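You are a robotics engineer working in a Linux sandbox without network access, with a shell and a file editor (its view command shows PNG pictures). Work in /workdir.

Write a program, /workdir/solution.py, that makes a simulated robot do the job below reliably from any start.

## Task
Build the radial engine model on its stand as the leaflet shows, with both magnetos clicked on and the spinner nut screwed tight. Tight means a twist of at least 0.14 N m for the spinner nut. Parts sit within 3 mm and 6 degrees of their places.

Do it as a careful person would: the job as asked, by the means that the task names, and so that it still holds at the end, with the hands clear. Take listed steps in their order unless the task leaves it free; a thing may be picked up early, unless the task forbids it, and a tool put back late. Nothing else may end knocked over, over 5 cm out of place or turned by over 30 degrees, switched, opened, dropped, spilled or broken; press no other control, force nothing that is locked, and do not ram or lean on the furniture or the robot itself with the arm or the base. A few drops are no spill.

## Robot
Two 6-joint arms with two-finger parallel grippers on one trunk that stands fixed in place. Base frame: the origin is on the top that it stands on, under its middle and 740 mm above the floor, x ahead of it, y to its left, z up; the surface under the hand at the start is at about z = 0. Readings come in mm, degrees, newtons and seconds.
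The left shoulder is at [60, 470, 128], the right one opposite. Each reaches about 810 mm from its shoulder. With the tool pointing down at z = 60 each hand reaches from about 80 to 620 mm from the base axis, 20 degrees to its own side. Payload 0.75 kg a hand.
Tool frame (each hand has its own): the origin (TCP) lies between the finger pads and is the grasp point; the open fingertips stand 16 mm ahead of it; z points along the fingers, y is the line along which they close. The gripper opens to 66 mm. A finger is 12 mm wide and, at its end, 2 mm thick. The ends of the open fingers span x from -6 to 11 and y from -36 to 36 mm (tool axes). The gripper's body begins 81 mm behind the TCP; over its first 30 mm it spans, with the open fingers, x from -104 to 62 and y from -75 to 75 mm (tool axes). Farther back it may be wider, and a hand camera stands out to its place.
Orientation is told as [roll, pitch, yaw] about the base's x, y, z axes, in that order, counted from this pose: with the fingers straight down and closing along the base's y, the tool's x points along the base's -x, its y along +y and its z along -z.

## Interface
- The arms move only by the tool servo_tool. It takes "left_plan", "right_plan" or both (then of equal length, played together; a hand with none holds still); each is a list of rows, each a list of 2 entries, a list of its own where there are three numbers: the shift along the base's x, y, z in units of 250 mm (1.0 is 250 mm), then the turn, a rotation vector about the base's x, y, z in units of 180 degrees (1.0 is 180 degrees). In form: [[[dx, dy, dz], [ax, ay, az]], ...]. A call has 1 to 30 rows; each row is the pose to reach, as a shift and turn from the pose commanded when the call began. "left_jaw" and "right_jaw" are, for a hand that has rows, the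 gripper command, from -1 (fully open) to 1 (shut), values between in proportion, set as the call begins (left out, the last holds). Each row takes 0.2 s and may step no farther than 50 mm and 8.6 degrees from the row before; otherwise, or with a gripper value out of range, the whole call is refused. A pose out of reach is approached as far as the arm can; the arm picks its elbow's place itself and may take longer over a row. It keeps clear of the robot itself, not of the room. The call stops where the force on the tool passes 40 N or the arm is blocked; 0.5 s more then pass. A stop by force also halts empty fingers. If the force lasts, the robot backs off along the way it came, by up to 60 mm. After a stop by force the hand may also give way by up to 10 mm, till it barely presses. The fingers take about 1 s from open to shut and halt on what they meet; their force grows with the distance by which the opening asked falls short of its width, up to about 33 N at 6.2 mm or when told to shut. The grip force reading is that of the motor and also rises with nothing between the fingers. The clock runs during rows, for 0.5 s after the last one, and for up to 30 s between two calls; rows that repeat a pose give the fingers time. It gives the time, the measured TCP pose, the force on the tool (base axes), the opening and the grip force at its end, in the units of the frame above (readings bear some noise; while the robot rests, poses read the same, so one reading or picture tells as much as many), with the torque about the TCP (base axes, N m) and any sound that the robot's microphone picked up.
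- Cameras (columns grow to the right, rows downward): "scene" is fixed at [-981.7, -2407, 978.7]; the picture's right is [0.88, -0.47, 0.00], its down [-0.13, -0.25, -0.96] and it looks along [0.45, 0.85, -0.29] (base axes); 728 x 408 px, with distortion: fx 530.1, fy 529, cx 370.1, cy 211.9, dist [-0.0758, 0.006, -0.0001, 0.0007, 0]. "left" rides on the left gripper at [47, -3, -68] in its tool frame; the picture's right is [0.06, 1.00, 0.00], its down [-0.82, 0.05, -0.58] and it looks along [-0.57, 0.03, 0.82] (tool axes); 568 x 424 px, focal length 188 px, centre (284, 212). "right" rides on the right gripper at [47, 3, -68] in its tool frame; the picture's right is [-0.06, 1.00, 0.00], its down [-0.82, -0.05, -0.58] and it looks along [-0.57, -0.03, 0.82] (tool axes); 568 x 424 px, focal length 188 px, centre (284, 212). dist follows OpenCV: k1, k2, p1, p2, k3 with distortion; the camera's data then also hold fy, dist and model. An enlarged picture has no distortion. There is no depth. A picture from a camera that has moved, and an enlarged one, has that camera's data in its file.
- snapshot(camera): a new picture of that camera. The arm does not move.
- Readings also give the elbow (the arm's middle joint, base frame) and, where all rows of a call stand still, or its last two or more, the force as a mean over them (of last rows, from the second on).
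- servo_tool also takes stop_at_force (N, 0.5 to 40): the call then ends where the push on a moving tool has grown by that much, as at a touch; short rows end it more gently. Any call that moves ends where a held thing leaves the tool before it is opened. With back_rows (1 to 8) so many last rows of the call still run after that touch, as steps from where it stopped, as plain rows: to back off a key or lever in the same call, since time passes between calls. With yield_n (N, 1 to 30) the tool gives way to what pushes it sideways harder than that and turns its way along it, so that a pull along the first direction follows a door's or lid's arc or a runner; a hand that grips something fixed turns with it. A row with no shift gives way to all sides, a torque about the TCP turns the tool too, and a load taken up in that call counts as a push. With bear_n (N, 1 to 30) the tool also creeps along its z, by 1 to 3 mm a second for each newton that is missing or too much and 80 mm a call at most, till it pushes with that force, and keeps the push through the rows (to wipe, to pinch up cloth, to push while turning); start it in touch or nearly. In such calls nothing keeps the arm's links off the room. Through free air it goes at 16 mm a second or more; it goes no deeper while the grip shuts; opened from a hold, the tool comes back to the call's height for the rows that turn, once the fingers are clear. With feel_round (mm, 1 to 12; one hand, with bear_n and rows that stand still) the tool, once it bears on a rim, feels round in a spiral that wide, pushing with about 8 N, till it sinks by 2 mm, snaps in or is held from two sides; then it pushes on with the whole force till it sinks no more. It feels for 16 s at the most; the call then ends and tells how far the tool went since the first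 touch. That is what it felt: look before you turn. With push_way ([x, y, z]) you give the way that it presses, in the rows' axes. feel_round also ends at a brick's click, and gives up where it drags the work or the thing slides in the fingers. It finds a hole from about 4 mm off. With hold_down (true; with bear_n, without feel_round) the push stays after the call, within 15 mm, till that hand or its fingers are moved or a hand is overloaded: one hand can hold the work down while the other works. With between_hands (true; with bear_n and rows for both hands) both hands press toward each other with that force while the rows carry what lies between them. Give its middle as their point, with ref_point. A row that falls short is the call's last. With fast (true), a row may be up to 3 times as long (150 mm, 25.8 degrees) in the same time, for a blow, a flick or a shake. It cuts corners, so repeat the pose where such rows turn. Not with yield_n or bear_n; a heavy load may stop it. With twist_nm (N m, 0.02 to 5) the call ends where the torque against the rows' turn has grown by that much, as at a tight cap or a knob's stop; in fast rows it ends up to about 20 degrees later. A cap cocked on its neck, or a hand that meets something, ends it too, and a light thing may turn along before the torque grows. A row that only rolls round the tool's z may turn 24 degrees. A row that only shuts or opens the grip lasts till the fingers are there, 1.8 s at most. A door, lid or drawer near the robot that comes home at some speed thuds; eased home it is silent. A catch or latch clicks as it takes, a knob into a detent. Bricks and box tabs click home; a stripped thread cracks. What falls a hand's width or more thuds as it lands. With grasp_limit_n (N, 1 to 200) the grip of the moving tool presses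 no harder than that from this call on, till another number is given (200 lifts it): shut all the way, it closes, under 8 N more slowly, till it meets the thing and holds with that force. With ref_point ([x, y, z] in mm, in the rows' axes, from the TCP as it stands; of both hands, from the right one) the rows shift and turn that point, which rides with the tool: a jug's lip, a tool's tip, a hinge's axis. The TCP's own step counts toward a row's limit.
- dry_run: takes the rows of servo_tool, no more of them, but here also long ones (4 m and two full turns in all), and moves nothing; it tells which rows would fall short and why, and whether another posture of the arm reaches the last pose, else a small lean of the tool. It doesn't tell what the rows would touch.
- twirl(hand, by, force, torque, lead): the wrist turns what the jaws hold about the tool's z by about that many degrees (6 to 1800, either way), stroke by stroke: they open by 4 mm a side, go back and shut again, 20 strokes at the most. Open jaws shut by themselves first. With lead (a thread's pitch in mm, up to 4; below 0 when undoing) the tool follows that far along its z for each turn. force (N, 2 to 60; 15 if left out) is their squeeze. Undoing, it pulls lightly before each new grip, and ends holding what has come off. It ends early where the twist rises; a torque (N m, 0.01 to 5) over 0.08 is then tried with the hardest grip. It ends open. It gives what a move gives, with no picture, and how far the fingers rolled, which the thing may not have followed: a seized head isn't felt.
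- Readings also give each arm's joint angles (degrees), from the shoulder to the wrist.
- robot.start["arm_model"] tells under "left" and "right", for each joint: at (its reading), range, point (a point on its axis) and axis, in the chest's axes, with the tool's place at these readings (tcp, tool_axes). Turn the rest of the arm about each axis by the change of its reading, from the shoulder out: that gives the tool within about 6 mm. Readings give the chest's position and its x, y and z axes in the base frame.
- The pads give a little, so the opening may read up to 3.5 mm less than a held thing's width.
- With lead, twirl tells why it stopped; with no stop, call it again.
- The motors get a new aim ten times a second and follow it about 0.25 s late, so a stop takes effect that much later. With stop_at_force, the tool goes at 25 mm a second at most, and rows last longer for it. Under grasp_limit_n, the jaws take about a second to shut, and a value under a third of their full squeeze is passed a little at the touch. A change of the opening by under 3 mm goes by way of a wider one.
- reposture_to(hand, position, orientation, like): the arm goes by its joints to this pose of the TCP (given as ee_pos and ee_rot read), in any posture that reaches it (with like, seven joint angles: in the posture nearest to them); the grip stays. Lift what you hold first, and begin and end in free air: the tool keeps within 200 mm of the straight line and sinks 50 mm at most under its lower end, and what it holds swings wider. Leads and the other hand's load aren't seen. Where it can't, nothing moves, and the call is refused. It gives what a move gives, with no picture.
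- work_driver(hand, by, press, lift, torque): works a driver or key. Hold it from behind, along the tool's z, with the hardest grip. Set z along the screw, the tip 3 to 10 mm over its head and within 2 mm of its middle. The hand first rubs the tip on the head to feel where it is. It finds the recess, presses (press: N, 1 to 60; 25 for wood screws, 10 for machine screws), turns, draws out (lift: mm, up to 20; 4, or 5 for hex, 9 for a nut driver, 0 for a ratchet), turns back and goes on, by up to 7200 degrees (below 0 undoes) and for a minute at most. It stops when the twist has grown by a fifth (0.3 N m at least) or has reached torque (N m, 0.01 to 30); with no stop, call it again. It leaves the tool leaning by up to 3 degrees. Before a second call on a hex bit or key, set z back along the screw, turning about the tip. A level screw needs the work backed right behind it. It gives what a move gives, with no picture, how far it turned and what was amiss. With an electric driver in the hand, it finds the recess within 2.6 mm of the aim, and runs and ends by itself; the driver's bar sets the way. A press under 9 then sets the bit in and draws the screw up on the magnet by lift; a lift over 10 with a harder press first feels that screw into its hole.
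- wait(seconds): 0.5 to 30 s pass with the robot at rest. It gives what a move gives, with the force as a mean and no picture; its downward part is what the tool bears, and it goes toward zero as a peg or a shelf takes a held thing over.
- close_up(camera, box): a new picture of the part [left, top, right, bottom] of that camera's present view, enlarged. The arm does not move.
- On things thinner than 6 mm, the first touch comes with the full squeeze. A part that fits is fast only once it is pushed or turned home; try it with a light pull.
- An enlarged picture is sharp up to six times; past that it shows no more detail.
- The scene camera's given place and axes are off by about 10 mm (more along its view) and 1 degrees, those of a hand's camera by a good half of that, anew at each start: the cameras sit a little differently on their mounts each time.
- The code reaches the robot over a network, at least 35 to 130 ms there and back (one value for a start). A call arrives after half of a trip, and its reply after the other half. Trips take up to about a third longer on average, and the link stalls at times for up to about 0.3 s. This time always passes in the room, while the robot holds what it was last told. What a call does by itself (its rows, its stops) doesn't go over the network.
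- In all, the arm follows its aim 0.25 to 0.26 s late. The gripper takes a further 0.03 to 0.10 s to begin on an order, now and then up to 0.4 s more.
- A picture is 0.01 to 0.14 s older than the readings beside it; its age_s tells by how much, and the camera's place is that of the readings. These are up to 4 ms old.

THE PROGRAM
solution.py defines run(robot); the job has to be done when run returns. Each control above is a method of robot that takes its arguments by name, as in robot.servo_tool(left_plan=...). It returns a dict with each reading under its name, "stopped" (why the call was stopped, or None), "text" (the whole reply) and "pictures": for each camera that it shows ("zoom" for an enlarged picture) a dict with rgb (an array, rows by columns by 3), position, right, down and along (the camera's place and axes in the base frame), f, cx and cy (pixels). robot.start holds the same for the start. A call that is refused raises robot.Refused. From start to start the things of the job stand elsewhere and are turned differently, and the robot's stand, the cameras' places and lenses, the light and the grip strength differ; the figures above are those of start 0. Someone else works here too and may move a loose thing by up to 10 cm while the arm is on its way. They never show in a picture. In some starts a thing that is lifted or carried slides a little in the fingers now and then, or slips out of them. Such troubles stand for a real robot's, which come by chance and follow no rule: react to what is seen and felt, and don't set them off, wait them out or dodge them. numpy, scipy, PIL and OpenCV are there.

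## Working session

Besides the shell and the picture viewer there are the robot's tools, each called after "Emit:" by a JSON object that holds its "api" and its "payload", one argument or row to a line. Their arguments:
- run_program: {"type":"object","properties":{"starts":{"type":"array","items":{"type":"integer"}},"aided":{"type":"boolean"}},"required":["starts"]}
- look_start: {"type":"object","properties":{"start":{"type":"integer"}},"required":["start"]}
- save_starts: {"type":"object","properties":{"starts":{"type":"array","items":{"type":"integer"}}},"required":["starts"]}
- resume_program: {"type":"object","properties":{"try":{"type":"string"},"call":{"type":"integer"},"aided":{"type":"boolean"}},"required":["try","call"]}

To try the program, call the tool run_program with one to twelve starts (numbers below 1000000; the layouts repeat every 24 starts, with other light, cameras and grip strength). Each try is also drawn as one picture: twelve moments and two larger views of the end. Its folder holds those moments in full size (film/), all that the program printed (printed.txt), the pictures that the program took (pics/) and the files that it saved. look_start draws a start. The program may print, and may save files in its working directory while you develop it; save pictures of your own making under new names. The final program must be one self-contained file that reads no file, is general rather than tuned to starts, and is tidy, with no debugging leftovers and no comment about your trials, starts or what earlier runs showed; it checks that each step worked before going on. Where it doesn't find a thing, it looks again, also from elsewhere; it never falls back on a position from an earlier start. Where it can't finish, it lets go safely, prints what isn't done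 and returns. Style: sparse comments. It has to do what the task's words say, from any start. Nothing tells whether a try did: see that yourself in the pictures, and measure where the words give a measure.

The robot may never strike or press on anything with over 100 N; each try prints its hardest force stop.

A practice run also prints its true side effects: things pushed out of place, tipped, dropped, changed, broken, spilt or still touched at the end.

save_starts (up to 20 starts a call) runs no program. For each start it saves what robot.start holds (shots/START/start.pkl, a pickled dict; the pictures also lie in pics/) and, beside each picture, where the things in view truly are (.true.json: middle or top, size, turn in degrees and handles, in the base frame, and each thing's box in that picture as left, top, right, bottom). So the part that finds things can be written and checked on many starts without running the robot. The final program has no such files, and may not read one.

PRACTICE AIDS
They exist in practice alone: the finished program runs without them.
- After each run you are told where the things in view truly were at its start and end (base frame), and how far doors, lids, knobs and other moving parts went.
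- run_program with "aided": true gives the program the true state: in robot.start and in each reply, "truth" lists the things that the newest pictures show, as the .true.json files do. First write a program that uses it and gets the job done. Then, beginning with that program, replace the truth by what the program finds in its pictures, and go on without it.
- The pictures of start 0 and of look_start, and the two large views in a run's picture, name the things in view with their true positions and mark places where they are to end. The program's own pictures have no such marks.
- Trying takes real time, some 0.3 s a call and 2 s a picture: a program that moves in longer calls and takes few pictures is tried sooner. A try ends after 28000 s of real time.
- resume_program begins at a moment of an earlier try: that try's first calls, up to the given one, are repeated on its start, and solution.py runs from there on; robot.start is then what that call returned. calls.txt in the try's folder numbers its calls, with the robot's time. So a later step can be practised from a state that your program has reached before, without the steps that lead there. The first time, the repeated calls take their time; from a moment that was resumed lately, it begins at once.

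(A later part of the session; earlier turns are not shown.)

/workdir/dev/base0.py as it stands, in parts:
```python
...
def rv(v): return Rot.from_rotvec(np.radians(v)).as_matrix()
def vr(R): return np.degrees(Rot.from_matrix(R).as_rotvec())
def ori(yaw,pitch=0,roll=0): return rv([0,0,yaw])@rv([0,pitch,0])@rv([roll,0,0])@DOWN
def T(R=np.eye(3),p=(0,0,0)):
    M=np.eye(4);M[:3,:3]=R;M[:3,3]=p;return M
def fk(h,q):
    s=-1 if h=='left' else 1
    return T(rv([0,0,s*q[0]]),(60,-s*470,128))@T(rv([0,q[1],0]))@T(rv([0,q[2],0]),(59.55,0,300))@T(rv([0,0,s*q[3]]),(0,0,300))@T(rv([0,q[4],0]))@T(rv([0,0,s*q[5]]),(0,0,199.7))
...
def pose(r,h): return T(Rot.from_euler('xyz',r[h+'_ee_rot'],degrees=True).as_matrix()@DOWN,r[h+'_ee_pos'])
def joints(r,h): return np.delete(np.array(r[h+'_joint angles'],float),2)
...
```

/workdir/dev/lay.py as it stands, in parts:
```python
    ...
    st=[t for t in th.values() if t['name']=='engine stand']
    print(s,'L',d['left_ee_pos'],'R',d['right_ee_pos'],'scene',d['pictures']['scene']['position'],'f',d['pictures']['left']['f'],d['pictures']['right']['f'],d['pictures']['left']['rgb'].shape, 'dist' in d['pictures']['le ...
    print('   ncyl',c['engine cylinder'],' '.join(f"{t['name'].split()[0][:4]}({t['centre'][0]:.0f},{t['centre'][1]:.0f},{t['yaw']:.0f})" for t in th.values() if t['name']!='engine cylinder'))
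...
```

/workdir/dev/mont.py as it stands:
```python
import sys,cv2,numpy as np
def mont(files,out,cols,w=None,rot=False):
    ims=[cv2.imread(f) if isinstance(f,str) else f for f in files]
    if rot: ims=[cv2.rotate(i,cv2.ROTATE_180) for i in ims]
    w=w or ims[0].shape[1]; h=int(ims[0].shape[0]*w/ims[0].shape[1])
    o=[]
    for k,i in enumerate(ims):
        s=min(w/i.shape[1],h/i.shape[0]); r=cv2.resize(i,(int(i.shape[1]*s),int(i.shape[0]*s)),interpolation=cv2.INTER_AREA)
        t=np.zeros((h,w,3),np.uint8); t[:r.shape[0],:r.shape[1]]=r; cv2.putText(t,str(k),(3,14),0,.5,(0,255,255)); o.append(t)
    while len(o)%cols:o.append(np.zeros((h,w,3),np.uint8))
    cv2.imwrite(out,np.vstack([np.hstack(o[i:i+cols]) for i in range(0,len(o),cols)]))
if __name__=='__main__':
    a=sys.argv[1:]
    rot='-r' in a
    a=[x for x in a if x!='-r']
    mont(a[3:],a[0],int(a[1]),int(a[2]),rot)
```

Emit:
{"api": "run_program", "payload": {
  "starts": [3]
}}

```text
start 3: the program ran to its end; ended at 298 s after 322 calls; force stops 0; side effects: none; picture: runs/006_start3/film.png
truly, at the start (base frame, mm): engine stand middle [330.0, 130.0, 69.0], turned -90.0 degrees; exhaust ring middle [430.0, -80.0, 6.0], turned -90.0 degrees; engine cylinder middle [150.0, 101.0, 15.0], turned -3.0 degrees; engine cylinder middle [231.0, 271.0, 15.0], turned 13.0 degrees; engine cylinder middle [134.0, 179.0, 15.0], turned 25.0 degrees; engine cylinder middle [345.0, 358.0, 15.0], turned 130.0 degrees; engine cylinder middle [296.0, 566.0, 15.0], turned 157.0 degrees; engine cylinder middle [440.0, 305.0, 15.0], turned 131.0 degrees; engine cylinder middle [129.0, 354.0, 15.0], turned -175.0 degrees; engine cylinder middle [580.0, 480.0, 15.0], turned -109.0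 degrees; engine cylinder middle [331.0, 475.0, 15.0], turned -37.0 degrees; front crankcase middle [201.0, -34.0, 15.0], turned -174.0 degrees; ignition ring middle [253.0, -163.0, 10.0], turned -87.0 degrees; gear housing middle [230.0, 461.0, 11.0], turned 165.0 degrees; brass spacer middle [363.0, -252.0, 6.0], turned 134.0 degrees; wooden propeller middle [499.0, 129.0, 7.0], turned -88.0 degrees
truly, at the end (base frame, mm): engine stand middle [330.0, 130.0, 69.0], turned -90.0 degrees; exhaust ring middle [430.0, -80.0, 6.0], turned -90.0 degrees; engine cylinder middle [150.0, 101.0, 15.0], turned -3.0 degrees; engine cylinder middle [231.0, 271.0, 15.0], turned 13.0 degrees; engine cylinder middle [134.0, 179.0, 15.0], turned 25.0 degrees; engine cylinder middle [345.0, 358.0, 15.0], turned 130.0 degrees; engine cylinder middle [296.0, 566.0, 15.0], turned 157.0 degrees; engine cylinder middle [440.0, 305.0, 15.0], turned 131.0 degrees; engine cylinder middle [129.0, 354.0, 15.0], turned -175.0 degrees; engine cylinder middle [580.0, 480.0, 15.0], turned -109.0 degrees; engine cylinder middle [331.0, 475.0, 15.0], turned -37.0 degrees; front crankcase middle [201.0, -34.0, 15.0], turned -174.0 degrees; ignition ring middle [253.0, -163.0, 10.0], turned -87.0 degrees; gear housing middle [230.0, 461.0, 11.0], turned 165.0 degrees; brass spacer middle [363.0, -252.0, 6.0], turned 134.0 degrees; wooden propeller middle [499.0, 129.0, 7.0], turned -88.0 degrees
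/workdir/runs/006_start3 True 2
117.26532316207886 217.6
unreach [379.57027023  -6.19319813 162.46114115] None
181.40151953697205 298.1
```

```bash
cd /workdir; cat > dev/a1.py <<'E'
from base0 import *
np.set_printoptions(precision=2,suppress=True,linewidth=200)
L=pickle.load(open('../runs/006_start3/log.pkl','rb'))
E=[]
for n,k,r,t in L:
    if 'left_ee_pos' in r:
        A=pose(r,'left');B=fk('left',joints(r,'left'))
        E.append(np.r_[A[:3,3]-B[:3,3],vr(A[:3,:3]@B[:3,:3].T)])
E=np.array(E);print(E.mean(0),E.std(0),abs(E).max(0))
for ax in range(6):
    S=[r for n,k,r,t in L if t=='step%d'%ax]
    v=np.array([np.r_[r['left_ee_pos'],vr(pose(r,'left')[:3,:3]@ori(-30).T)] for r in S])
    print(ax,' '.join('%.1f'%x for x in v[:,ax]-[300,300,150,0,0,0][ax]))
    if ax in(0,2):print('  f',' '.join('%.0f'%r['left_force'][ax] for r in S))
    if ax==0: print('  z',' '.join('%.1f'%x for x in v[:,2]-150))
for n,k,r,t in L:
    if t=='wait':print(r['left_ee_pos'],r['left_ee_rot'],r['left_force'])
    if t=='fing' and n=='servo_tool':print(r['left_finger_gap'],r['left_gripper_force'])
print([ (n,list(r.keys())) for n,k,r,t in L if t=='view'][1:3])
E
cd dev; python3 a1.py; cd ..; python3 dev/mont.py -r dev/m.png 4 426 $(ls runs/006_start3/pics/*_left.png | sed -n '2p;4p;6p;8p;9p;10p;14p;17p;19p;21p;23p;25p')
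```

```text
[ 0.06 -0.04 -0.02 -0.03 -0.03  0.05] [0.2  0.19 0.24 0.05 0.06 0.05] [0.62 0.53 0.66 0.14 0.19 0.18]
0 0.6 0.6 1.0 1.3 1.7 2.1 3.6 4.5 5.3 6.0 6.3 6.4 6.4 6.4 6.3 5.9 4.5 3.5 3.4 3.0 1.6 0.4 -1.0 -1.8 -2.7 -3.4 -4.4 -5.9 -7.0 -7.8 -8.5 -8.5 -8.5 -8.2 -8.0 -6.8 -6.3 -5.4 -5.1 -3.0
  f 3 3 -0 -2 -3 -4 -5 -4 -4 -4 -4 -1 1 2 4 4 6 6 5 6 5 6 4 5 5 6 5 5 4 5 4 1 -1 -4 -2 -4 -4 -4 -5 -4
  z 2.0 1.9 1.8 1.8 1.8 1.8 2.1 1.8 2.0 1.7 1.8 1.8 1.8 1.8 1.7 1.2 0.8 0.4 0.4 1.2 1.1 1.3 1.2 1.7 1.8 1.6 1.8 1.4 1.3 1.6 2.2 2.1 2.2 2.2 2.2 2.3 1.4 1.9 2.0 2.1
1 1.7 2.7 3.0 3.5 4.6 5.9 5.9 7.0 8.1 8.3 8.4 8.4 8.4 7.7 7.6 6.9 6.7 5.5 3.6 3.3 2.5 0.9 0.8 -0.5 -1.7 -2.1 -3.1 -3.9 -5.7 -5.8 -6.1 -6.2 -6.2 -6.2 -5.6 -5.1 -4.3 -3.0 -2.3 -1.6
2 1.5 1.3 1.8 2.0 2.9 3.4 4.2 4.4 5.4 6.3 6.5 6.7 6.9 7.0 7.2 7.2 5.6 5.5 5.3 4.3 4.1 2.5 2.2 1.7 -0.2 -0.5 -1.1 -2.1 -3.3 -3.8 -4.3 -4.3 -4.2 -4.2 -4.1 -3.8 -2.8 -2.6 -1.5 -1.3
  f 0 -2 -3 -3 -2 -3 -3 -3 -4 -3 -3 -2 -2 -1 -0 2 1 1 1 1 2 2 2 2 2 2 2 2 2 2 2 1 -0 -2 -2 -3 -2 -2 -2 -2
3 -0.1 0.0 0.2 0.8 1.0 1.6 1.7 2.3 2.4 3.1 3.1 3.0 2.5 2.3 1.8 1.3 1.3 0.4 0.2 -0.1 -0.9 -1.1 -1.7 -2.0 -2.1 -2.5 -3.1 -3.4 -4.0 -4.5 -4.4 -4.2 -3.6 -3.3 -2.7 -2.5 -1.8 -1.6 -1.4 -0.9
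4 0.5 1.0 1.7 1.7 2.5 2.5 3.3 3.2 4.0 4.0 4.1 3.6 3.3 3.1 2.6 2.3 1.7 1.7 1.2 0.7 0.3 -0.2 -0.5 -0.7 -1.1 -1.8 -2.2 -2.4 -2.8 -3.2 -3.2 -3.0 -2.5 -2.4 -1.7 -1.7 -0.9 -0.7 0.2 0.2
5 -0.0 0.4 0.5 1.0 1.4 1.9 2.4 2.9 2.9 3.3 3.4 3.4 2.9 2.5 2.5 1.9 1.4 1.0 0.5 -0.0 -0.2 -0.5 -0.6 -1.1 -1.6 -1.9 -2.3 -2.7 -3.3 -3.9 -3.9 -3.9 -3.4 -3.0 -2.1 -2.0 -1.4 -1.4 -0.7 -0.6
[299.3, 301.4, 152.3] [-0.7, -0.2, -30.5] [0.7, -0.2, 0.6]
[299.2, 301.5, 152.2] [-0.7, -0.2, -30.5] [0.4, -0.7, 0.2]
[299.2, 301.5, 152.2] [-0.7, -0.2, -30.5] [0.2, -0.6, -0.8]
[299.1, 301.5, 152.2] [-0.8, -0.2, -30.5] [1.1, -0.4, -0.9]
[299.1, 301.5, 152.2] [-0.8, -0.2, -30.5] [0.2, -0.6, 0.6]
65.9 0.0
49.9 0.0
32.8 0.0
17.3 0.1
0.0 25.8
66.2 0.1
[('snapshot', ['stopped', 'text', 'taken', 'pictures']), ('close_up', ['stopped', 'text', '2.83 times; it has an f, cx and cy of its own', 'pictures'])]
```

View /workdir/dev/m.png

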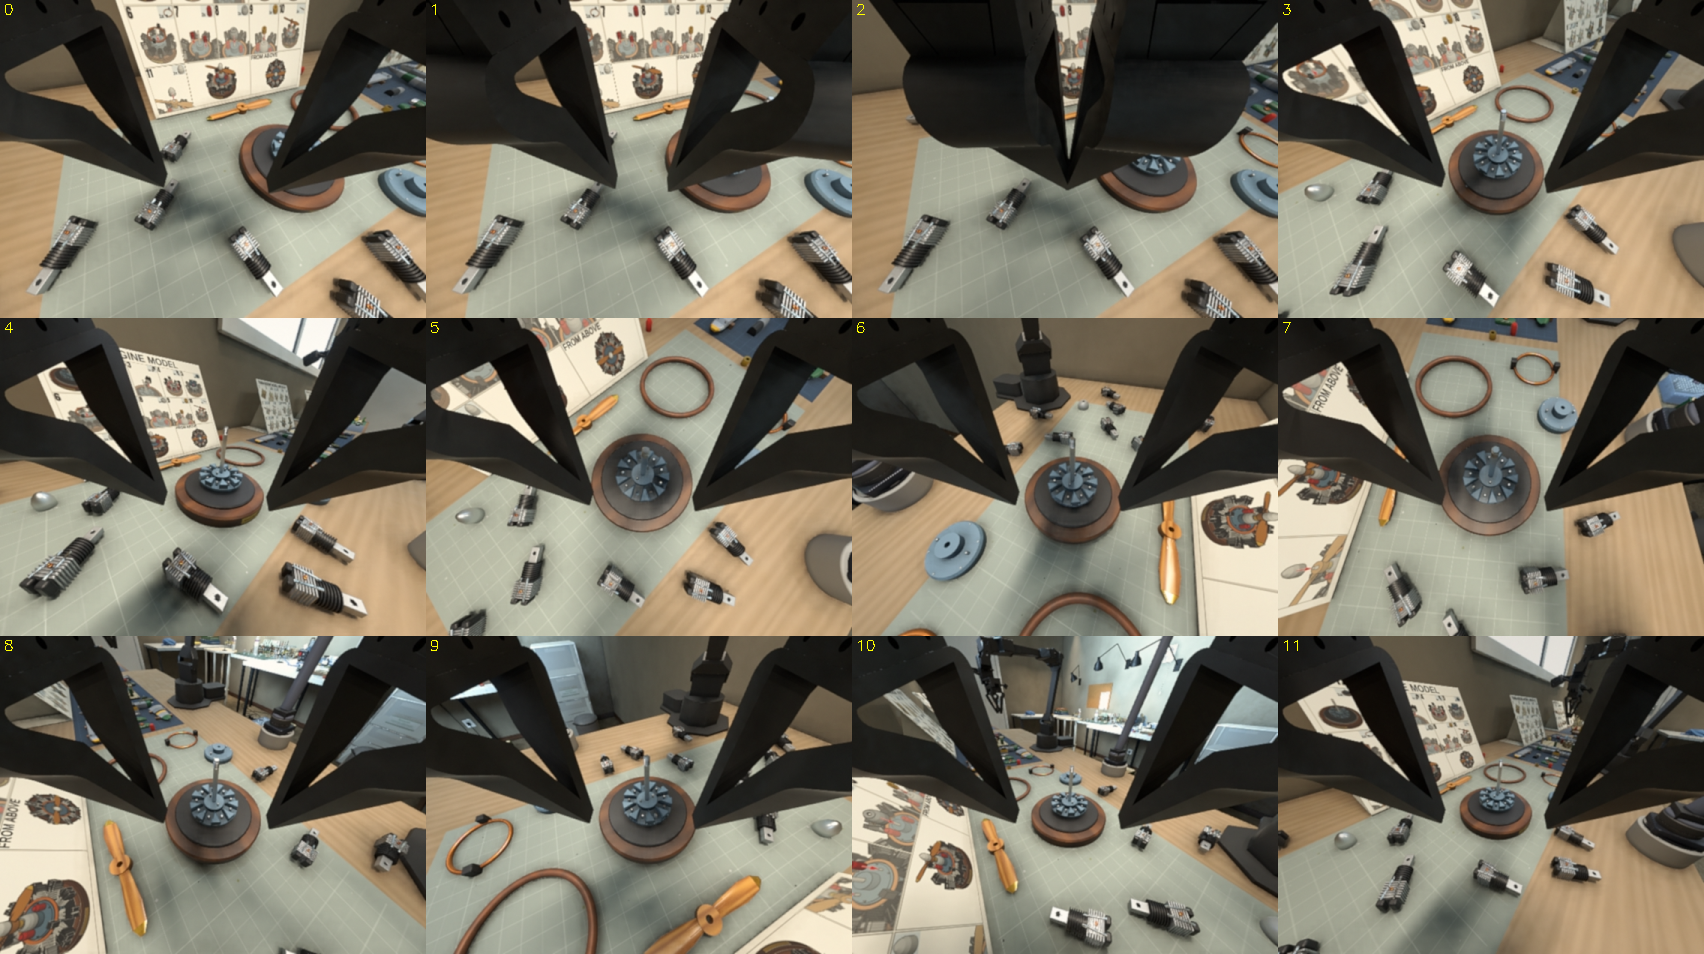

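```bash
cd /workdir; cat > dev/shape0.py <<'E'
from base0 import *
from scipy.spatial import ConvexHull
from scipy.optimize import least_squares
import json,glob
np.set_printoptions(precision=2,suppress=True,linewidth=200)
inv=np.linalg.inv
def ap(M,P): return np.asarray(P,float)@M[:3,:3].T+M[:3,3]
def tw(v): return T(rv(v[3:]),v[:3])
def wt(M): return np.r_[M[:3,3],vr(M[:3,:3])]
def unit(v): return v/np.maximum(np.linalg.norm(v,axis=-1,keepdims=True),1e-9)
def ring(a): return np.stack([np.cos(a),np.sin(a),0*a],-1)
Z=np.array([0,0,1.])
class Shape:
    def __init__(s): s.P=[];s.D=[];s.cones=[];s.tori=[];s.solids=[]
    def circle(s,r,z,n,M=np.eye(4)):
        a=(np.arange(n)+.5)*2*np.pi/n
        s.P.append(ap(M,r*ring(a)+z*Z));s.D.append(ring(a+np.pi/2)@M[:3,:3].T)
    def line(s,a,b,n,M=np.eye(4)):
        a,b=ap(M,a),ap(M,b);t=(np.arange(n)[:,None]+1)/(n+1)
        s.P.append(a+t*(b-a));s.D.append(np.tile(unit(b-a),(n,1)))
    def lathe(s,prof,ns,sides,M=np.eye(4)):
        for (r,z),n in zip(prof,ns):
            if n: s.circle(r,z,n,M)
        for a,b,n in zip(prof,prof[1:],sides):
            if n: s.cones.append((a,b,n,M))
        a=np.arange(24)*np.pi/12
        s.solids.append(ap(M,np.vstack([r*ring(a)+z*Z for r,z in prof])))
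    def torus(s,R,r,z,n): s.tori.append((R,r,z,n))
    def contour(s,eye):
        P,D=list(s.P),list(s.D)
        for (r0,z0),(r1,z1),n,M in s.cones:
            e=ap(inv(M),eye);k=(r1-r0)/(z1-z0)
            c=(r0+k*(e[2]-z0))/np.hypot(e[0],e[1]);t=(np.arange(n)[:,None]+.5)/n
            for sg in(-1,1):
                u=ring(np.array(np.arctan2(e[1],e[0])+sg*np.arccos(np.clip(c,-1,1))))*(abs(c)<1)
                a,b=ap(M,r0*u+z0*Z),ap(M,r1*u+z1*Z)
                P.append(a+t*(b-a));D.append(np.tile(unit(b-a),(n,1)))
        for R,r,z,n in s.tori:
            a=(np.arange(n)+.5)*2*np.pi/n;c=R*ring(a)+z*Z;d=ring(a+np.pi/2)
            v=eye-c;v-=d*(v*d).sum(1,keepdims=True);k=r/np.linalg.norm(v,axis=1,keepdims=True);v=unit(v)
            for sg in(-1,1):
                P.append(c+r*(k*v+sg*np.sqrt(np.clip(1-k*k,0,1))*np.cross(v,d)));D.append(d)
        return np.vstack(P),np.vstack(D)
    def hides(s,P,eye):
        if not hasattr(s,'planes'): s.planes=[np.unique(ConvexHull(v).equations.round(5),axis=0) for v in s.solids]
        h=np.zeros(len(P),bool)
        for E in s.planes:
            a=P@E[:,:3].T+E[:,3]+.15;b=E[:,:3]@eye+E[:,3]+.15
            with np.errstate(all='ignore'): t=a/(a-b)
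            h|=~((a>0)&(b>0)).any(1)&(np.where(a>0,t,0).max(1)<np.where(b>0,t,1).min(1))
        return h
class Pic:
    def __init__(s,f):
        j=json.load(open(f[:-3]+'json'));s.bgr=cv2.imread(f);s.f=j['f'];s.c=np.array([j['cx'],j['cy']])-.5;s.name=f
        s.T=T(Rot.from_matrix(np.array([j['right'],j['down'],j['along']]).T).as_matrix(),j['position'])
        s.g=cv2.GaussianBlur(np.sqrt(s.bgr.astype(np.float32)+4)*16,(0,0),.8)
    def px(s,Q): return s.f*Q[...,:2]/np.maximum(Q[...,2:],1e-3)+s.c
def edges(pic,sh,M,rng,occ=(),K=5):
    eye=inv(M)[:3,3];P,D=sh.contour(eye);Q=ap(M,P);u=pic.px(Q);t=unit(pic.px(ap(M,P+.05*D))-u);n=t[:,::-1]*[1,-1]
    H,W=pic.g.shape[:2]
    ok=(Q[:,2]>5)&(u>3).all(1)&(u<[W-4,H-4]).all(1)
    ok[ok]=~sh.hides(P[ok],eye)
    for o,Mo in occ: ok[ok]=~o.hides(ap(inv(Mo),Q[ok]),inv(Mo)[:3,3])
    i=np.flatnonzero(ok);u,t,n=u[i],t[i],n[i]
    if len(i)==0: return i,P[i],n,np.zeros((0,K)),np.zeros((0,K))
    ss=np.arange(-int(rng)-3,int(rng)+4)
    pr=0
    for k in(-2,-1,0,1,2):
        g=(u[:,None]+ss[None,:,None]*n[:,None]+k*t[:,None]).astype(np.float32)
        pr=pr+cv2.remap(pic.g,g[...,0],g[...,1],cv2.INTER_LINEAR,borderMode=cv2.BORDER_REPLICATE)/5
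    m=np.linalg.norm(pr[:,2:]-pr[:,:-2],axis=2)/2
    a,b,c=m[:,:-2],m[:,1:-1],m[:,2:]
    pk=np.where((b>=a)&(b>c),b,0);off=ss[2:-2]+np.clip(.5*(a-c)/np.minimum(a-2*b+c,-1e-6),-.5,.5)
    j=np.argsort(-pk*np.exp(-.5*(off/rng)**2),1)[:,:K];r=np.arange(len(i))[:,None]
    st=pk[r,j]
    return i,P[i],n,off[r,j]+(u*n).sum(1)[:,None],st**2/(st**2+25)*np.sqrt(st/10)
def assign(pred,cand,st,sig):
    d=cand-pred[:,None];w=st*np.exp(-.5*(d/sig)**2);S=w.sum(1)
    return (w*d).sum(1)/(S+1e-9),S/(S+.3)
def fit(pic,sh,M,sigs,prior=(30,30,30,6,6,6),occ=(),M0=None):
    M0=M if M0 is None else M0;W=np.diag(1/np.array(prior,float)**2)
    for sig in sigs:
        i,P,n,cand,st=edges(pic,sh,M,2.5*sig+1,occ)
        for it in range(5):
            Q=ap(M,P);r,w=assign((pic.px(Q)*n).sum(1),cand,st,sig)
            g=pic.f/Q[:,2:]*np.c_[n,-(n*Q[:,:2]).sum(1)/Q[:,2]]@M[:3,:3]
            J=np.c_[g,np.radians(np.cross(P,g))];Jw=J*(w/sig**2)[:,None]
            M=M@tw(np.linalg.solve(Jw.T@J+W,Jw.T@r+W@wt(inv(M)@M0)))
    return M,Jw.T@J,w.mean()
def draw(pic,items,im=None,k=1):
    im=cv2.resize(pic.bgr,None,fx=k,fy=k,interpolation=cv2.INTER_CUBIC) if im is None else im
    for sh,M in items:
        i,P,n,c,st=edges(pic,sh,M,3,[x for x in items if x[0] is not sh]);u=pic.px(ap(M,P));r,w=assign((u*n).sum(1),c,st,1.)
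        for p,ww in zip((u+.5)*k-.5,w): cv2.circle(im,tuple(int(x) for x in p*16),14,(0,255,0) if ww>.5 else (0,0,255),-1,cv2.LINE_AA,4)
    return im
def refine(make,par,free,obs,sig,prior=3):
    """obs: list of [pic,M,occ]; poses free"""
    sh=make(par);C=[]
    for pic,M,occ in obs:
        i,P,n,c,st=edges(pic,sh,M,2.5*sig+1,occ);Q=ap(M,P);r,w=assign((pic.px(Q)*n).sum(1),c,st,sig)
        g=pic.f/Q[:,2:]*np.c_[n,-(n*Q[:,:2]).sum(1)/Q[:,2]]@M[:3,:3]
        C.append((i,P,g,r,w))
    alt=[make({**par,k:par[k]+.01}) for k in free]
    H=np.eye(len(free))/prior**2;b=np.zeros(len(free))
    for (pic,M,occ),(i,P,g,r,w) in zip(obs,C):
        A=np.array([np.clip((a.contour(inv(M)[:3,3])[0][i]-P)/.01,-9,9).__mul__(g).sum(1) for a in alt]).T*np.sqrt(w)[:,None]
        J=np.c_[g,np.radians(np.cross(P,g))]*np.sqrt(w)[:,None]
        A=A-J@np.linalg.solve(J.T@J+1e-3*np.eye(6),J.T@A)
        H+=A.T@A;b+=A.T@(r*np.sqrt(w))
    d=np.linalg.solve(H,b)
    return {**par,**{k:par[k]+x for k,x in zip(free,d)}},np.sqrt(np.diag(inv(H)))
def RZ(a,p=(0,0,0)): return T(rv([0,0,a]),p)
SP=dict(rb=90,zb1=17,rb2=88,zb2=19,rp=70,zp1=22,rp2=68,zp2=24,rd=42,zd0=34,zd1=39,wi=22,wo=41,ww=7,wti=24,wto=41,wtw=6,zw=49,zw1=47,rh=17,zh=50,pr=29.5,pd=2.3,pz=45,kr=11,kz=55,kd=2,rs=4,zs=137,rs2=3,zs2=138)
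def stand(p):
    g=type('',(),p);s=Shape()
    s.lathe([(g.rb,0),(g.rb,g.zb1),(g.rb2,g.zb2)],[70,70,70],[2,0])
    s.lathe([(g.rp,g.zb2),(g.rp,g.zp1),(g.rp2,g.zp2)],[60,0,60],[0,0])
    s.lathe([(g.rd,g.zd0),(g.rd,g.zd1)],[45,45],[1])
    s.lathe([(g.rh,g.zd1),(g.rh,g.zh)],[0,30],[0])
    s.lathe([(g.rs,g.zh),(g.rs,g.zs),(g.rs2,g.zs2)],[0,0,10],[20,0])
    s.lathe([(g.kd,g.zh),(g.kd,g.kz)],[0,0],[2],T(p=(g.kr,0,0)))
    for k in range(9):
        M=RZ(90+40*k)
        s.lathe([(g.pd,g.zd1),(g.pd,g.pz)],[0,0],[2],M@T(p=(g.pr,0,0)))
        M=RZ(110+40*k)
        top=[(g.wti,0,g.zw),(g.wto,g.wtw,g.zw),(g.wto,-g.wtw,g.zw)]
        mid=[(g.wi,0,g.zw1),(g.wo,g.ww,g.zw1),(g.wo,-g.ww,g.zw1)];bot=[(x,y,g.zd1) for x,y,z in mid]
        for a in range(3):
            s.line(top[a],top[a-1],4,M);s.line(mid[a],bot[a],2,M)
        s.solids.append(ap(M,top+mid+bot))
    return s
E
cd dev; cat > a2.py <<'E'
from shape0 import *
p=Pic('../runs/005_start3/pics/010_zoom.png');sh=stand(SP)
M=inv(p.T)@RZ(-90,(330,130,0.5))
M,H,q=fit(p,sh,M,[12,8,5,3,2],prior=(20,20,20,1,1,1));print(q,wt(p.T@M))
im=draw(p,[(sh,M)],k=3)[100:,480:1720]
p2=cv2.resize(p.bgr,None,fx=6,fy=6,interpolation=cv2.INTER_CUBIC)[1120:1850,1590:2830]
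cv2.imwrite('m.png',np.vstack([im,p2]))
E
python3 a2.py
```

```text
0.731936498627751 [328.76 126.8    8.07   0.09  -0.44 -89.56]
```

View /workdir/dev/m.png

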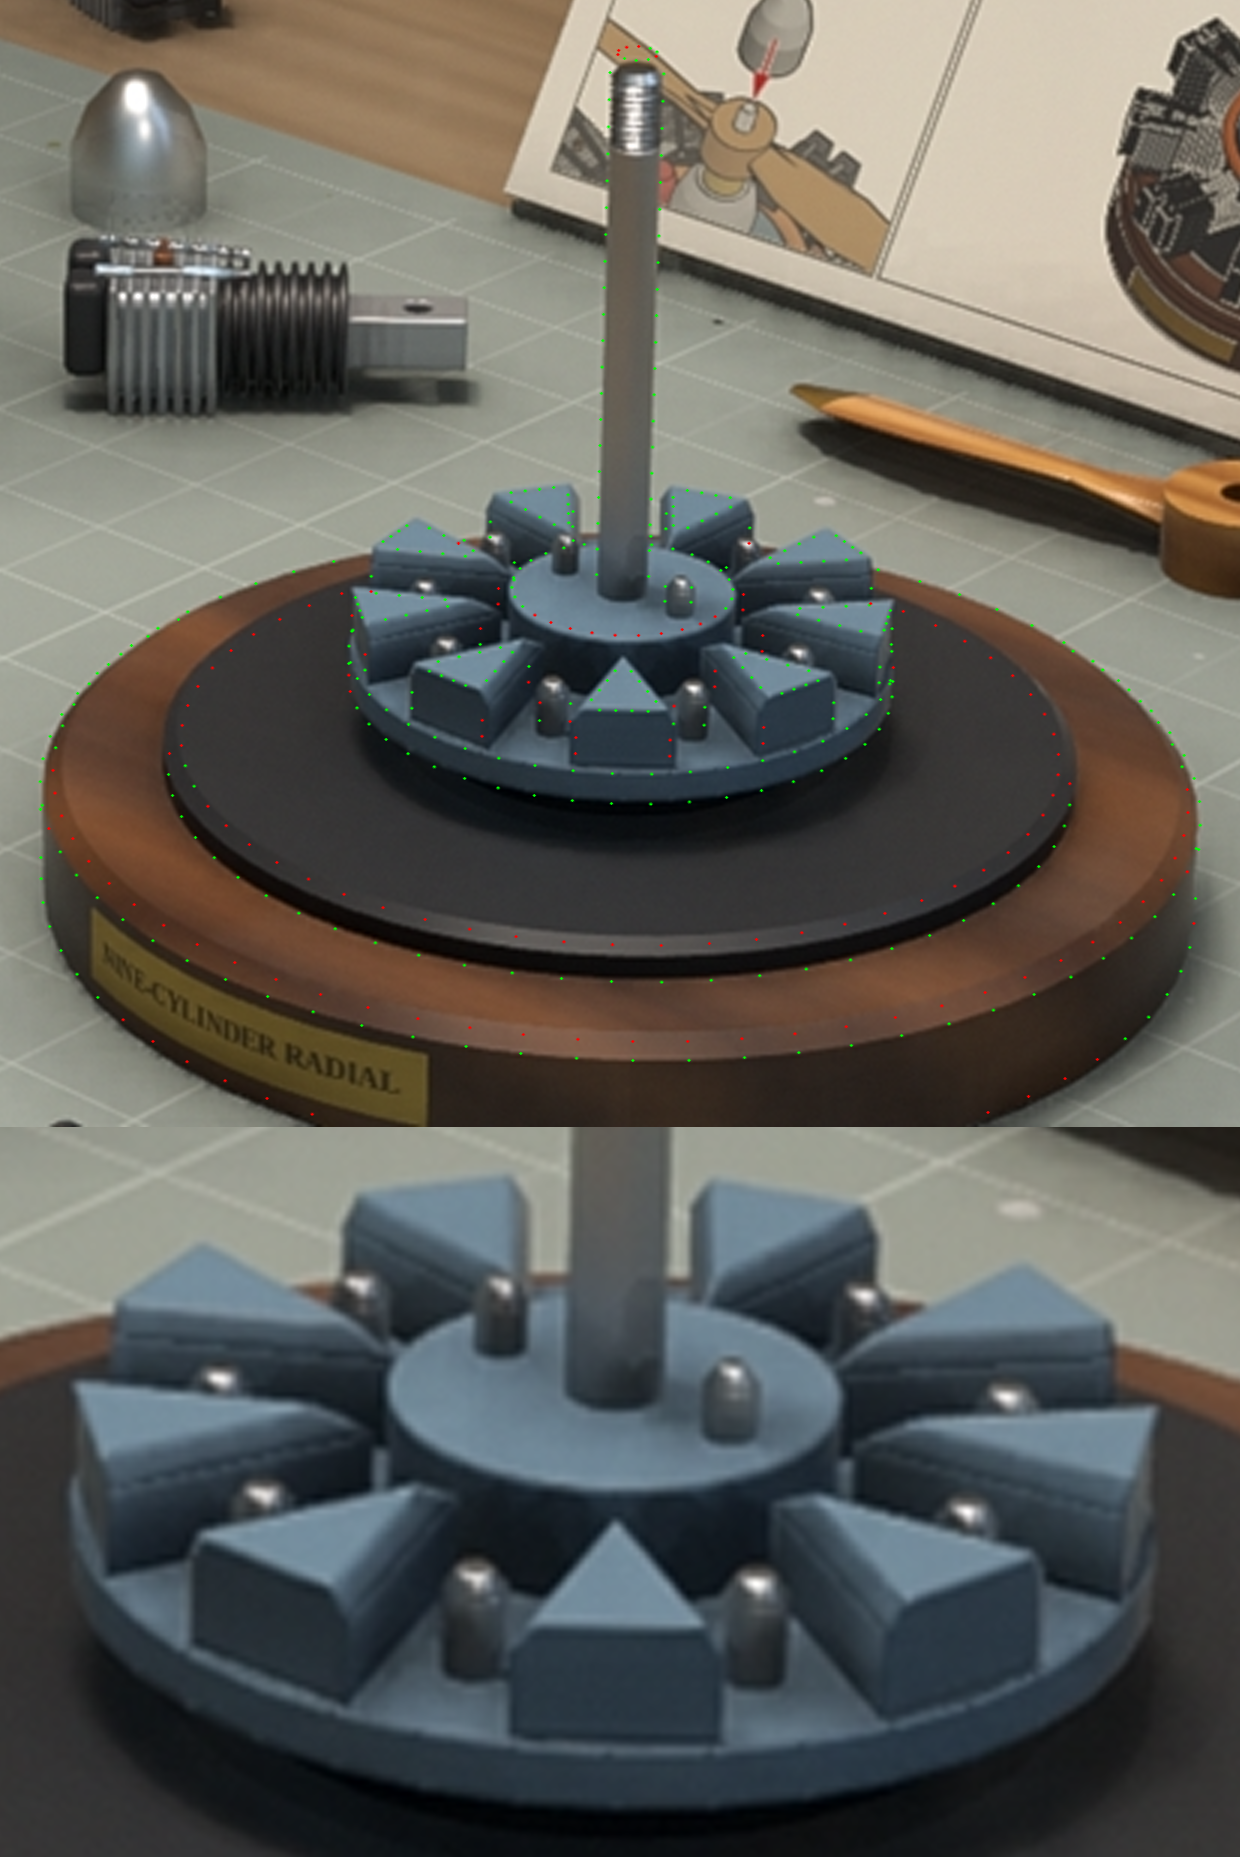

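```bash
cd /workdir/dev; cat > a3.py <<'E'
from shape0 import *
F=sorted(glob.glob('../runs/006_start3/pics/*_left.png'))
o=[]
for f in F[1],F[3]:
    im=cv2.imread(f);im=(255*(im/255.)**.5).astype(np.uint8)
    im=cv2.resize(im[150:,:],None,fx=2.5,fy=2.5,interpolation=cv2.INTER_CUBIC)
    for x in range(0,568,40): cv2.line(im,(int(x*2.5),0),(int(x*2.5),8),(0,255,255));cv2.putText(im,str(x),(int(x*2.5),20),0,.4,(0,0,255))
    for y in range(160,424,40): cv2.line(im,(0,int((y-150)*2.5)),(8,int((y-150)*2.5)),(0,255,255));cv2.putText(im,str(y),(10,int((y-150)*2.5)),0,.4,(0,0,255))
    o.append(im)
cv2.imwrite('m.png',np.vstack(o))
L=pickle.load(open('../runs/006_start3/log.pkl','rb'))
for h in 'left','right':
  X=[]
  for s in range(24):
    d=pickle.load(open(f'../shots/{s}/start.pkl','rb'));p=Pic(f'../shots/{s}/pics/000_{h}.png')
    X.append(wt(inv(pose(d,h))@p.T))
  X=np.array(X);print(h,X.mean(0).round(3).tolist(),X.std(0))
E
python3 a3.py
```

```text
left [47.049, -2.683, -68.733, -28.081, -26.412, 83.635] [0.42 0.49 0.13 0.06 0.08 0.05]
right [47.106, 2.811, -68.357, -26.876, -28.484, 90.216] [0.51 0.19 0.29 0.06 0.07 0.05]
```

View /workdir/dev/m.png

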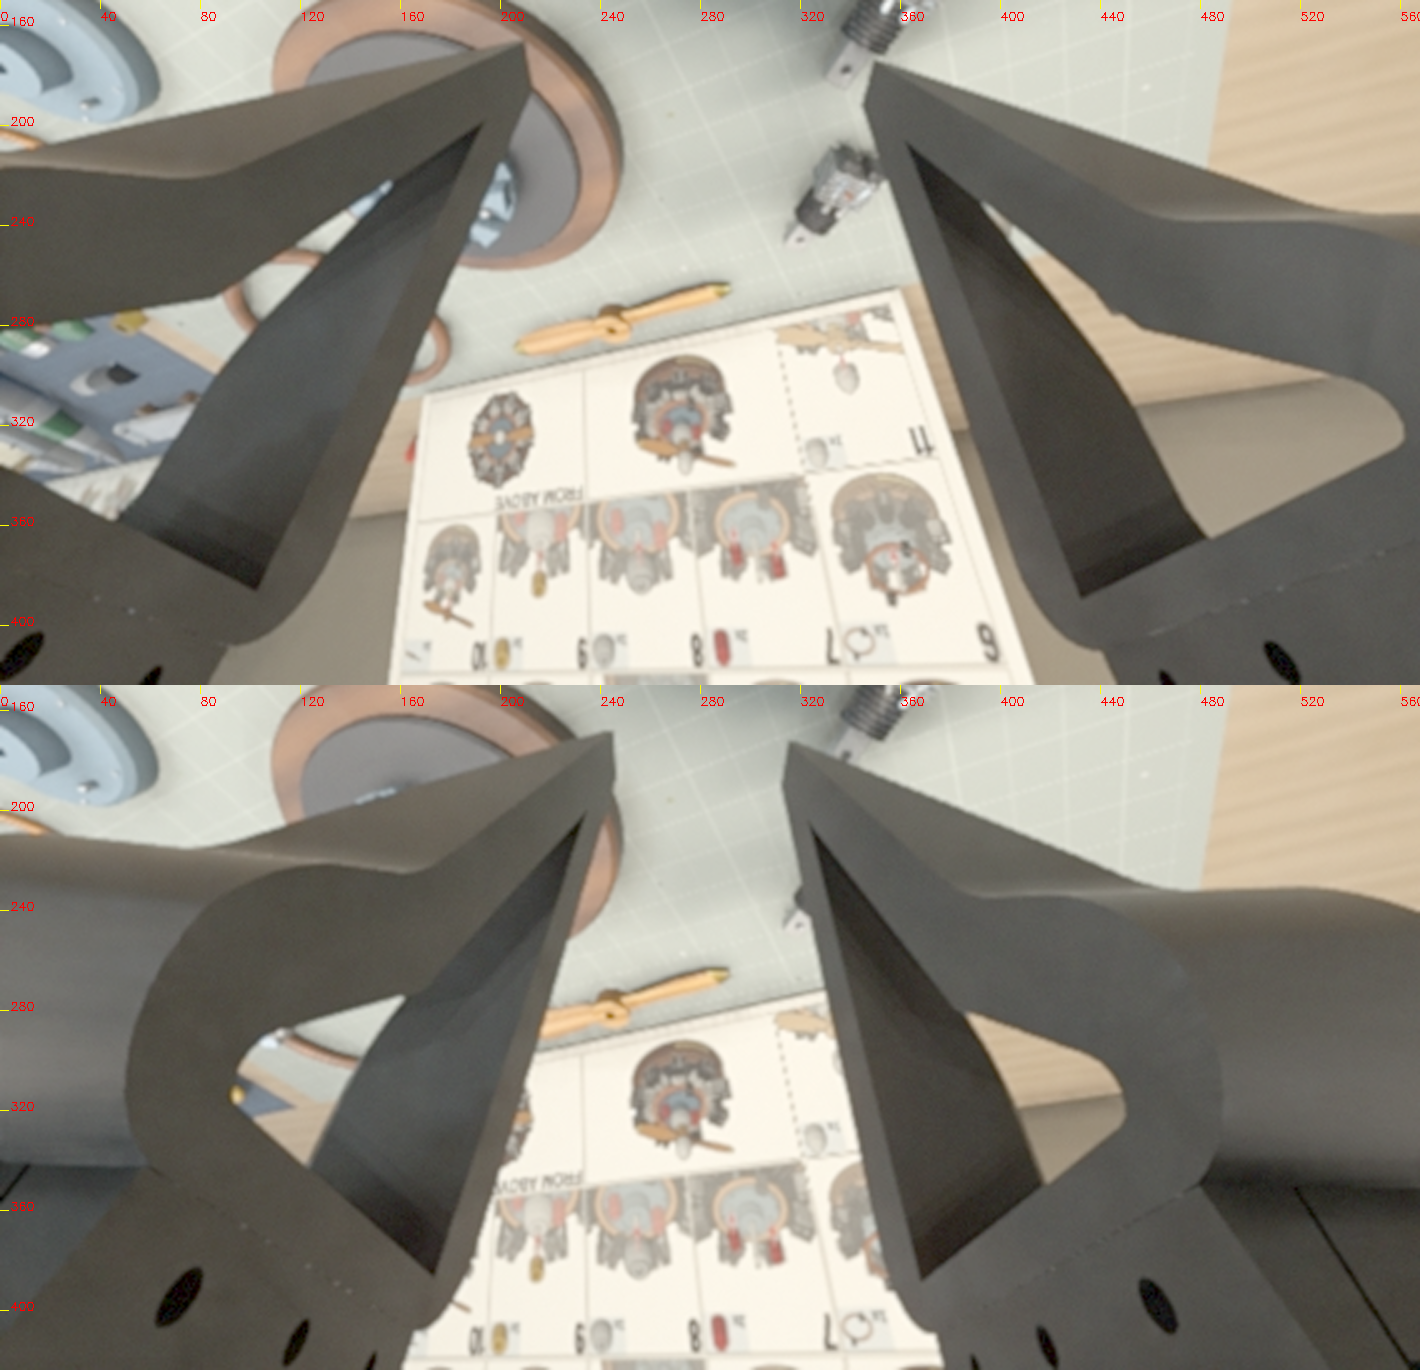

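```bash
cd /workdir/dev; cat > a4.py <<'E'
from shape0 import *
X=tw(np.array([47.049, -2.683, -68.733, -28.081, -26.412, 83.635]))
pts={'tipnear':[(209,167),(349.5,174),(245,169),(316,172.5)],'tipfar':[(212,185),(346,192),(245.5,188),(313,191)],'holeapex':[(192,200),(362,207),(234,201),(324,205)],'holefar':[(103,386),(432,389),(174,386),(368,388)],'outer':[(8,211),(528,234),(78,215),(465,231)],'faredge':[(133,374),(410,378),(187,391),(354,388)],'flare':[(88,221),(460,236),(167,225),(390,235)]}
G=[-33,33,-16.4,16.4]
def res(v):
    C=inv(X@tw(v[:6]));o=[v[:3]/3,v[3:6]/.4]
    for k,u in enumerate(pts.values()):
        x,y,z=v[6+3*k:9+3*k]
        if k!=4:o.append([y*3])
        Q=ap(C,[(x,g+np.sign(g)*y,z) for g in G]);o.append((187.9*Q[:,:2]/Q[:,2:]+[284,212]-u).ravel())
    return np.concatenate(o)
s=least_squares(res,np.zeros(6+3*len(pts)),loss='soft_l1');print(s.x[:6]);print(dict(zip(pts,s.x[6:].reshape(-1,3))))
E
python3 a4.py
```

```text
[ 1.98  0.08  0.06 -0.01  0.01  0.28]
{'tipnear': array([12.26,  0.09, 14.52]), 'tipfar': array([ 3.12,  0.06, 13.44]), 'holeapex': array([ 7.98,  0.38, -7.24]), 'holefar': array([-13.05,   6.37, -56.06]), 'outer': array([ 17.54,  32.39, -31.6 ]), 'faredge': array([-19.75,   5.3 , -53.23]), 'flare': array([ 20.66,   7.33, -37.66])}
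```

```bash
cd /workdir/dev; cat >> shape0.py <<'E'
XN={'left':tw(np.array([47.049, -2.683, -68.733, -28.081, -26.412, 83.635])),'right':tw(np.array([47.106, 2.811, -68.357, -26.876, -28.484, 90.216]))}
FP=dict(ax=12.26,ay=0.09,az=14.5,bx=3.1,by=.06,bz=13.44,cx=-19.75,cy=5.3,cz=-53.2,dx=17.5,dy=32.4,dz=-31.6,ex=8,ey=.38,ez=-7.2,fx=-13,fy=6.4,fz=-56)
def fingers(gap,p=None):
    g=type('',(),p or FP);s=Shape()
    for sg in(-1,1):
        m=lambda x,y,z:np.array([x,sg*(gap/2+y),z])
        a,b,c,d=m(g.ax,g.ay,g.az),m(g.bx,g.by,g.bz),m(g.cx,g.cy,g.cz),m(g.dx,g.dy,g.dz)
        s.line(a,b,8);s.line(b,c,25);s.line(a,d,25)
        s.solids.append(np.array([a,b,c,d,m(g.cx-3,g.cy,-85),m(25,7,-40),m(25,7,-85),m(20,70,-36),m(20,70,-85),m(-20,70,-85)]))
    return s
E
cat > a5.py <<'E'
from shape0 import *
E=[]
for h in 'left','right':
  for s in range(24):
    p=Pic(f'../shots/{s}/pics/000_{h}.png');sh=fingers(66);sh.solids=[]
    M,H,q=fit(p,sh,inv(XN[h]),[12,8,5,3,2,1,1],prior=(5,5,5,.4,.4,.4))
    E.append(np.r_[inv(M)[:3,3]-XN[h][:3,3],wt(inv(M)@inv(XN[h]))[3:],q])
E=np.array(E);print(E[::3]);g=E[:,6]>.8;print(g.sum(),E[g].mean(0),E[g].std(0), np.linalg.norm(E[g,:3]-E[g,:3].mean(0),axis=1))
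E
python3 a5.py
```

```text
[[  4.11   0.57  -3.82   0.42   0.31  -0.09   0.87]
 [  0.31   1.81  -1.98  -0.23   0.01   0.08   0.86]
 [ -2.31  -2.9    2.6    0.18   0.81   0.39   0.83]
 [  2.36  -3.87  -9.62  -0.25   0.93   0.74   0.84]
 [  9.05  -6.13  -5.16   0.4    0.18   0.35   0.86]
 [ 12.63  -2.15  -6.79   0.06  -0.59  -0.02   0.84]
 [  3.1   -1.19  -9.01   0.45   0.33   0.33   0.84]
 [  5.29   2.12   0.41   0.17   0.55  -0.37   0.86]
 [  2.1   -4.21  -7.71   0.32   0.44  -0.48   0.85]
 [  4.38   3.86  -1.76  -0.16  -0.26  -0.08   0.87]
 [  9.52  -0.06  -7.15  -0.33   0.29  -0.01   0.87]
 [  0.26   1.49   0.04   0.19   0.77  -0.39   0.85]
 [ 14.52   3.35  -5.78   0.27  -0.18  -0.74   0.86]
 [  7.95  -3.34  -0.26   0.34  -0.05  -0.21   0.78]
 [ -3.62   2.91  -2.71   0.32   1.18  -0.48   0.82]
 [  6.29   2.92 -13.93  -0.11   0.31  -0.3    0.84]]
40 [ 3.29  0.19 -4.19  0.04  0.37 -0.04  0.85] [4.39 3.1  5.56 0.31 0.38 0.35 0.02] [ 0.98  3.59  2.67  4.05  2.2  10.17  9.33  6.86  7.76  6.84 15.2   5.81  8.61  7.86  9.97  4.4   8.03  5.02  6.86  5.38  8.88  2.9   5.76  4.04  4.54 16.71  8.54  6.9   7.07  6.16  5.37  3.55 11.78
  7.55  9.37  7.57  9.54 10.55  7.43  5.83]
```

```bash
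cd /workdir/dev; sed -i 's/    s.lathe(\[(g.kd,g.zh),(g.kd,g.kz)\],\[0,0\],\[2\],T(p=(g.kr,0,0)))/    for sg in(-1,1): s.lathe([(g.kd,g.zh),(g.kd,g.kz)],[6,0],[2],T(p=(sg*g.kr,0,0)))/' shape0.py
cat >> shape0.py <<'E'
SP.update(rb2=87,zb2=20,zp2=24,rp2=68.5,zp1=22.5,zd0=35,zd1=40,zw=50,zw1=47.5,wi=20,ww=7.7,wti=24.5,wtw=6,zs=136.5,zs2=138,zh=51,kz=55,pz=47)
def coarse(pic,sh,M,rng,occ=(),blur=2):
    i,P,n,c,st=edges(pic,sh,M,2,occ);u=pic.px(ap(M,P))
    g=cv2.GaussianBlur(pic.g,(0,0),blur);gx=cv2.Sobel(g,-1,1,0)/8;gy=cv2.Sobel(g,-1,0,1)/8;H,W=g.shape[:2]
    d=np.mgrid[-rng:rng+1:blur,-rng:rng+1:blur].reshape(2,-1).T;best=(-1,);c0=u.mean(0)
    for sc in(.92,.96,1,1.04,1.08):
        v=np.clip(((u-c0)*sc+c0)[None,::2]+d[:,None],0,[W-1,H-1]).round().astype(int)
        e=np.linalg.norm(gx[v[...,1],v[...,0]]*n[None,::2,:1]+gy[v[...,1],v[...,0]]*n[None,::2,1:],axis=-1)
        sco=np.minimum(e,5).mean(1);k=sco.argmax()
        if sco[k]>best[0]:best=(sco[k],sc,d[k])
    Q=ap(M,P).mean(0);M=M.copy();M[:3,3]+=np.r_[(pic.px(Q)+best[2]-pic.c)/pic.f,1]*Q[2]/best[1]-Q
    return M
def shots(run):
    L=pickle.load(open(run+'/log.pkl','rb'));F=[f for f in sorted(glob.glob(run+'/pics/*.png'),key=lambda f:int(os.path.basename(f).split('_')[0])) if '/000_' not in f];o=[]
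    for n,k,r,t in L:
        if 'left_ee_pos' in r:last=r
        if n in('snapshot','close_up'):o.append((F[len(o)],k,last,t))
    return o
E
cat > a6.py <<'E'
from shape0 import *
from mont import mont
S=[s for s in shots('../runs/006_start3') if s[3]=='view' and 'zoom' in s[0]]
sh=stand(SP);occ=[(fingers(65),inv(XN['left']@tw(np.array([2,0,0,0,0,.3]))))];obs=[]
for f,k,r,t in S:
    p=Pic(f);M=coarse(p,sh,inv(p.T)@RZ(-90,(330,130,0)),50,occ,3)
    M,H,q=fit(p,sh,M,[6,4,3,2,1.5],occ=occ);obs.append([p,M,occ])
p=Pic('../runs/005_start3/pics/010_zoom.png');obs.append([p,fit(p,sh,inv(p.T)@RZ(-90,(330,130,0.5)),[12,8,5,3,2],prior=(20,20,20,1,1,1))[0],[]])
par=SP;free=[k for k in SP if k not in('rb','zp1','pz','kz','zw1','zs')]
for sig in(2,2,1.5,1.5,1,1,1,.8,.8):
    par,sd=refine(stand,par,free,obs,sig);sh=stand(par)
    for o in obs:o[1],H,q=fit(o[0],sh,o[1],[sig],occ=o[2])
print({k:round(float(v),2) for k,v in par.items()})
O=[]
for o,s in zip(obs,S):
    M,H,q=fit(o[0],sh,o[1],[1],occ=o[2]);C=RZ(-90,(330,130,0))@inv(M)
    print(joints(s[2],'left'),C[:3,3]-o[0].T[:3,3],vr(C[:3,:3]@o[0].T[:3,:3].T),round(q,2));O.append((M,H,s[2],o[0].T))
pickle.dump((par,O),open('o6.pkl','wb'))
mont([draw(obs[i][0],[(sh,obs[i][1])],k=2) for i in(0,1,5,9)],'m.png',2,800)
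E
python3 a6.py
```

```text
{'rb': 90.0, 'zb1': 18.18, 'rb2': 87.18, 'zb2': 21.58, 'rp': 71.33, 'zp1': 22.5, 'rp2': 69.16, 'zp2': 27.5, 'rd': 41.95, 'zd0': 35.92, 'zd1': 40.43, 'wi': 19.04, 'wo': 40.58, 'ww': 7.9, 'wti': 22.83, 'wto': 41.35, 'wtw': 6.66, 'zw': 50.88, 'zw1': 47.5, 'rh': 17.48, 'zh': 50.97, 'pr': 31.0, 'pd': 2.33, 'pz': 47.0, 'kr': 11.52, 'kz': 55.0, 'kd': 2.01, 'rs': 3.84, 'zs': 136.5, 'rs2': 3.0, 'zs2': 137.73}
[ 51.6  -3.2 103.6   0.1  79.9   2.1] [ 2.65  2.03 -0.36] [-1.    2.31  2.8 ] 0.75
[ 54.2 -31.8 139.2  -2.5  47.5   5.1] [ 1.64  2.06 -1.75] [-1.38  2.63  3.22] 0.74
[ 51.7  21.3  72.    0.5 106.8   1.9] [5.29 3.1  0.14] [-0.63  2.11  2.25] 0.7
[61.6  3.  96.  -0.7 81.7 51.4] [4.63 4.34 0.71] [0.19 2.25 2.67] 0.74
[64.7 13.5 81.3 -1.  85.3 95.1] [5.14 6.54 0.1 ] [0.8  2.54 2.47] 0.76
[ 61.9  28.6  58.8  -0.8  93.4 131.3] [ 4.65  8.17 -1.07] [0.8  3.08 2.07] 0.74
[ 55.3  38.5  41.2  -0.8 100.2 164.7] [ 2.81  7.94 -2.36] [0.22 3.59 1.74] 0.74
[ 43.7  12.6  86.   25.6  77.3 100.5] [5.12 6.1  2.04] [-0.11  3.35  1.78] 0.69
[ 45.   23.4  67.7  19.9 106.9  47.8] [6.19 5.55 3.22] [-0.23  2.14  1.5 ] 0.74
[ 53.4  21.9  71.8 -10.9 104.  -37.8] [ 2.82  2.79 -2.73] [-1.11  2.21  2.59] 0.71
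[ 42.3   0.7  97.8   0.1  80.9 -48. ] [ 1.32  1.4  -2.06] [-1.97  2.72  2.79] 0.75
[ 38.1  12.8  82.1   0.9  85.5 -91.9] [ 0.44  2.26 -3.31] [-2.16  3.19  2.5 ] 0.77
[  40.7   27.    61.1    1.    91.9 -128.8] [ 0.54  4.11 -3.63] [-1.68  3.66  2.08] 0.77
[  47.5   38.3   42.2    0.7   99.8 -162.3] [ 0.94  6.18 -2.95] [-0.69  3.79  1.66] 0.75
[  53.    10.8   85.4   -8.6   66.4 -155.7] [ 2.3   7.17 -6.05] [-0.83  4.    2.57] 0.73
[  17.5   20.2   71.5   16.4   95.8 -111.6] [ 1.1   1.31 -1.11] [-3.15  2.95  1.9 ] 0.76
[  9.5 -15.1 113.2  19.5  79.2 -83.8] [ 1.74 -1.7  -1.19] [-3.89  2.1   2.24] 0.75
[ 37.1 -38.3 131.9   7.4  67.6 -24.4] [ 1.05 -0.45 -1.63] [-2.51  2.58  2.23] 0.75
[ 78.3 -16.  116.8 -13.7  72.7  61.5] [ 3.31  5.17 -1.53] [0.62 1.84 3.11] 0.76
[ 52.3 -13.4  99.3   0.6  94.3   2.6] [2.56 1.42 0.3 ] [-0.84  2.42  2.08] 0.76
[ 51.9  -3.5 102.9   0.1  80.4   2.2] [ 2.88  2.08 -0.22] [-0.98  2.33  2.71] 0.76
```

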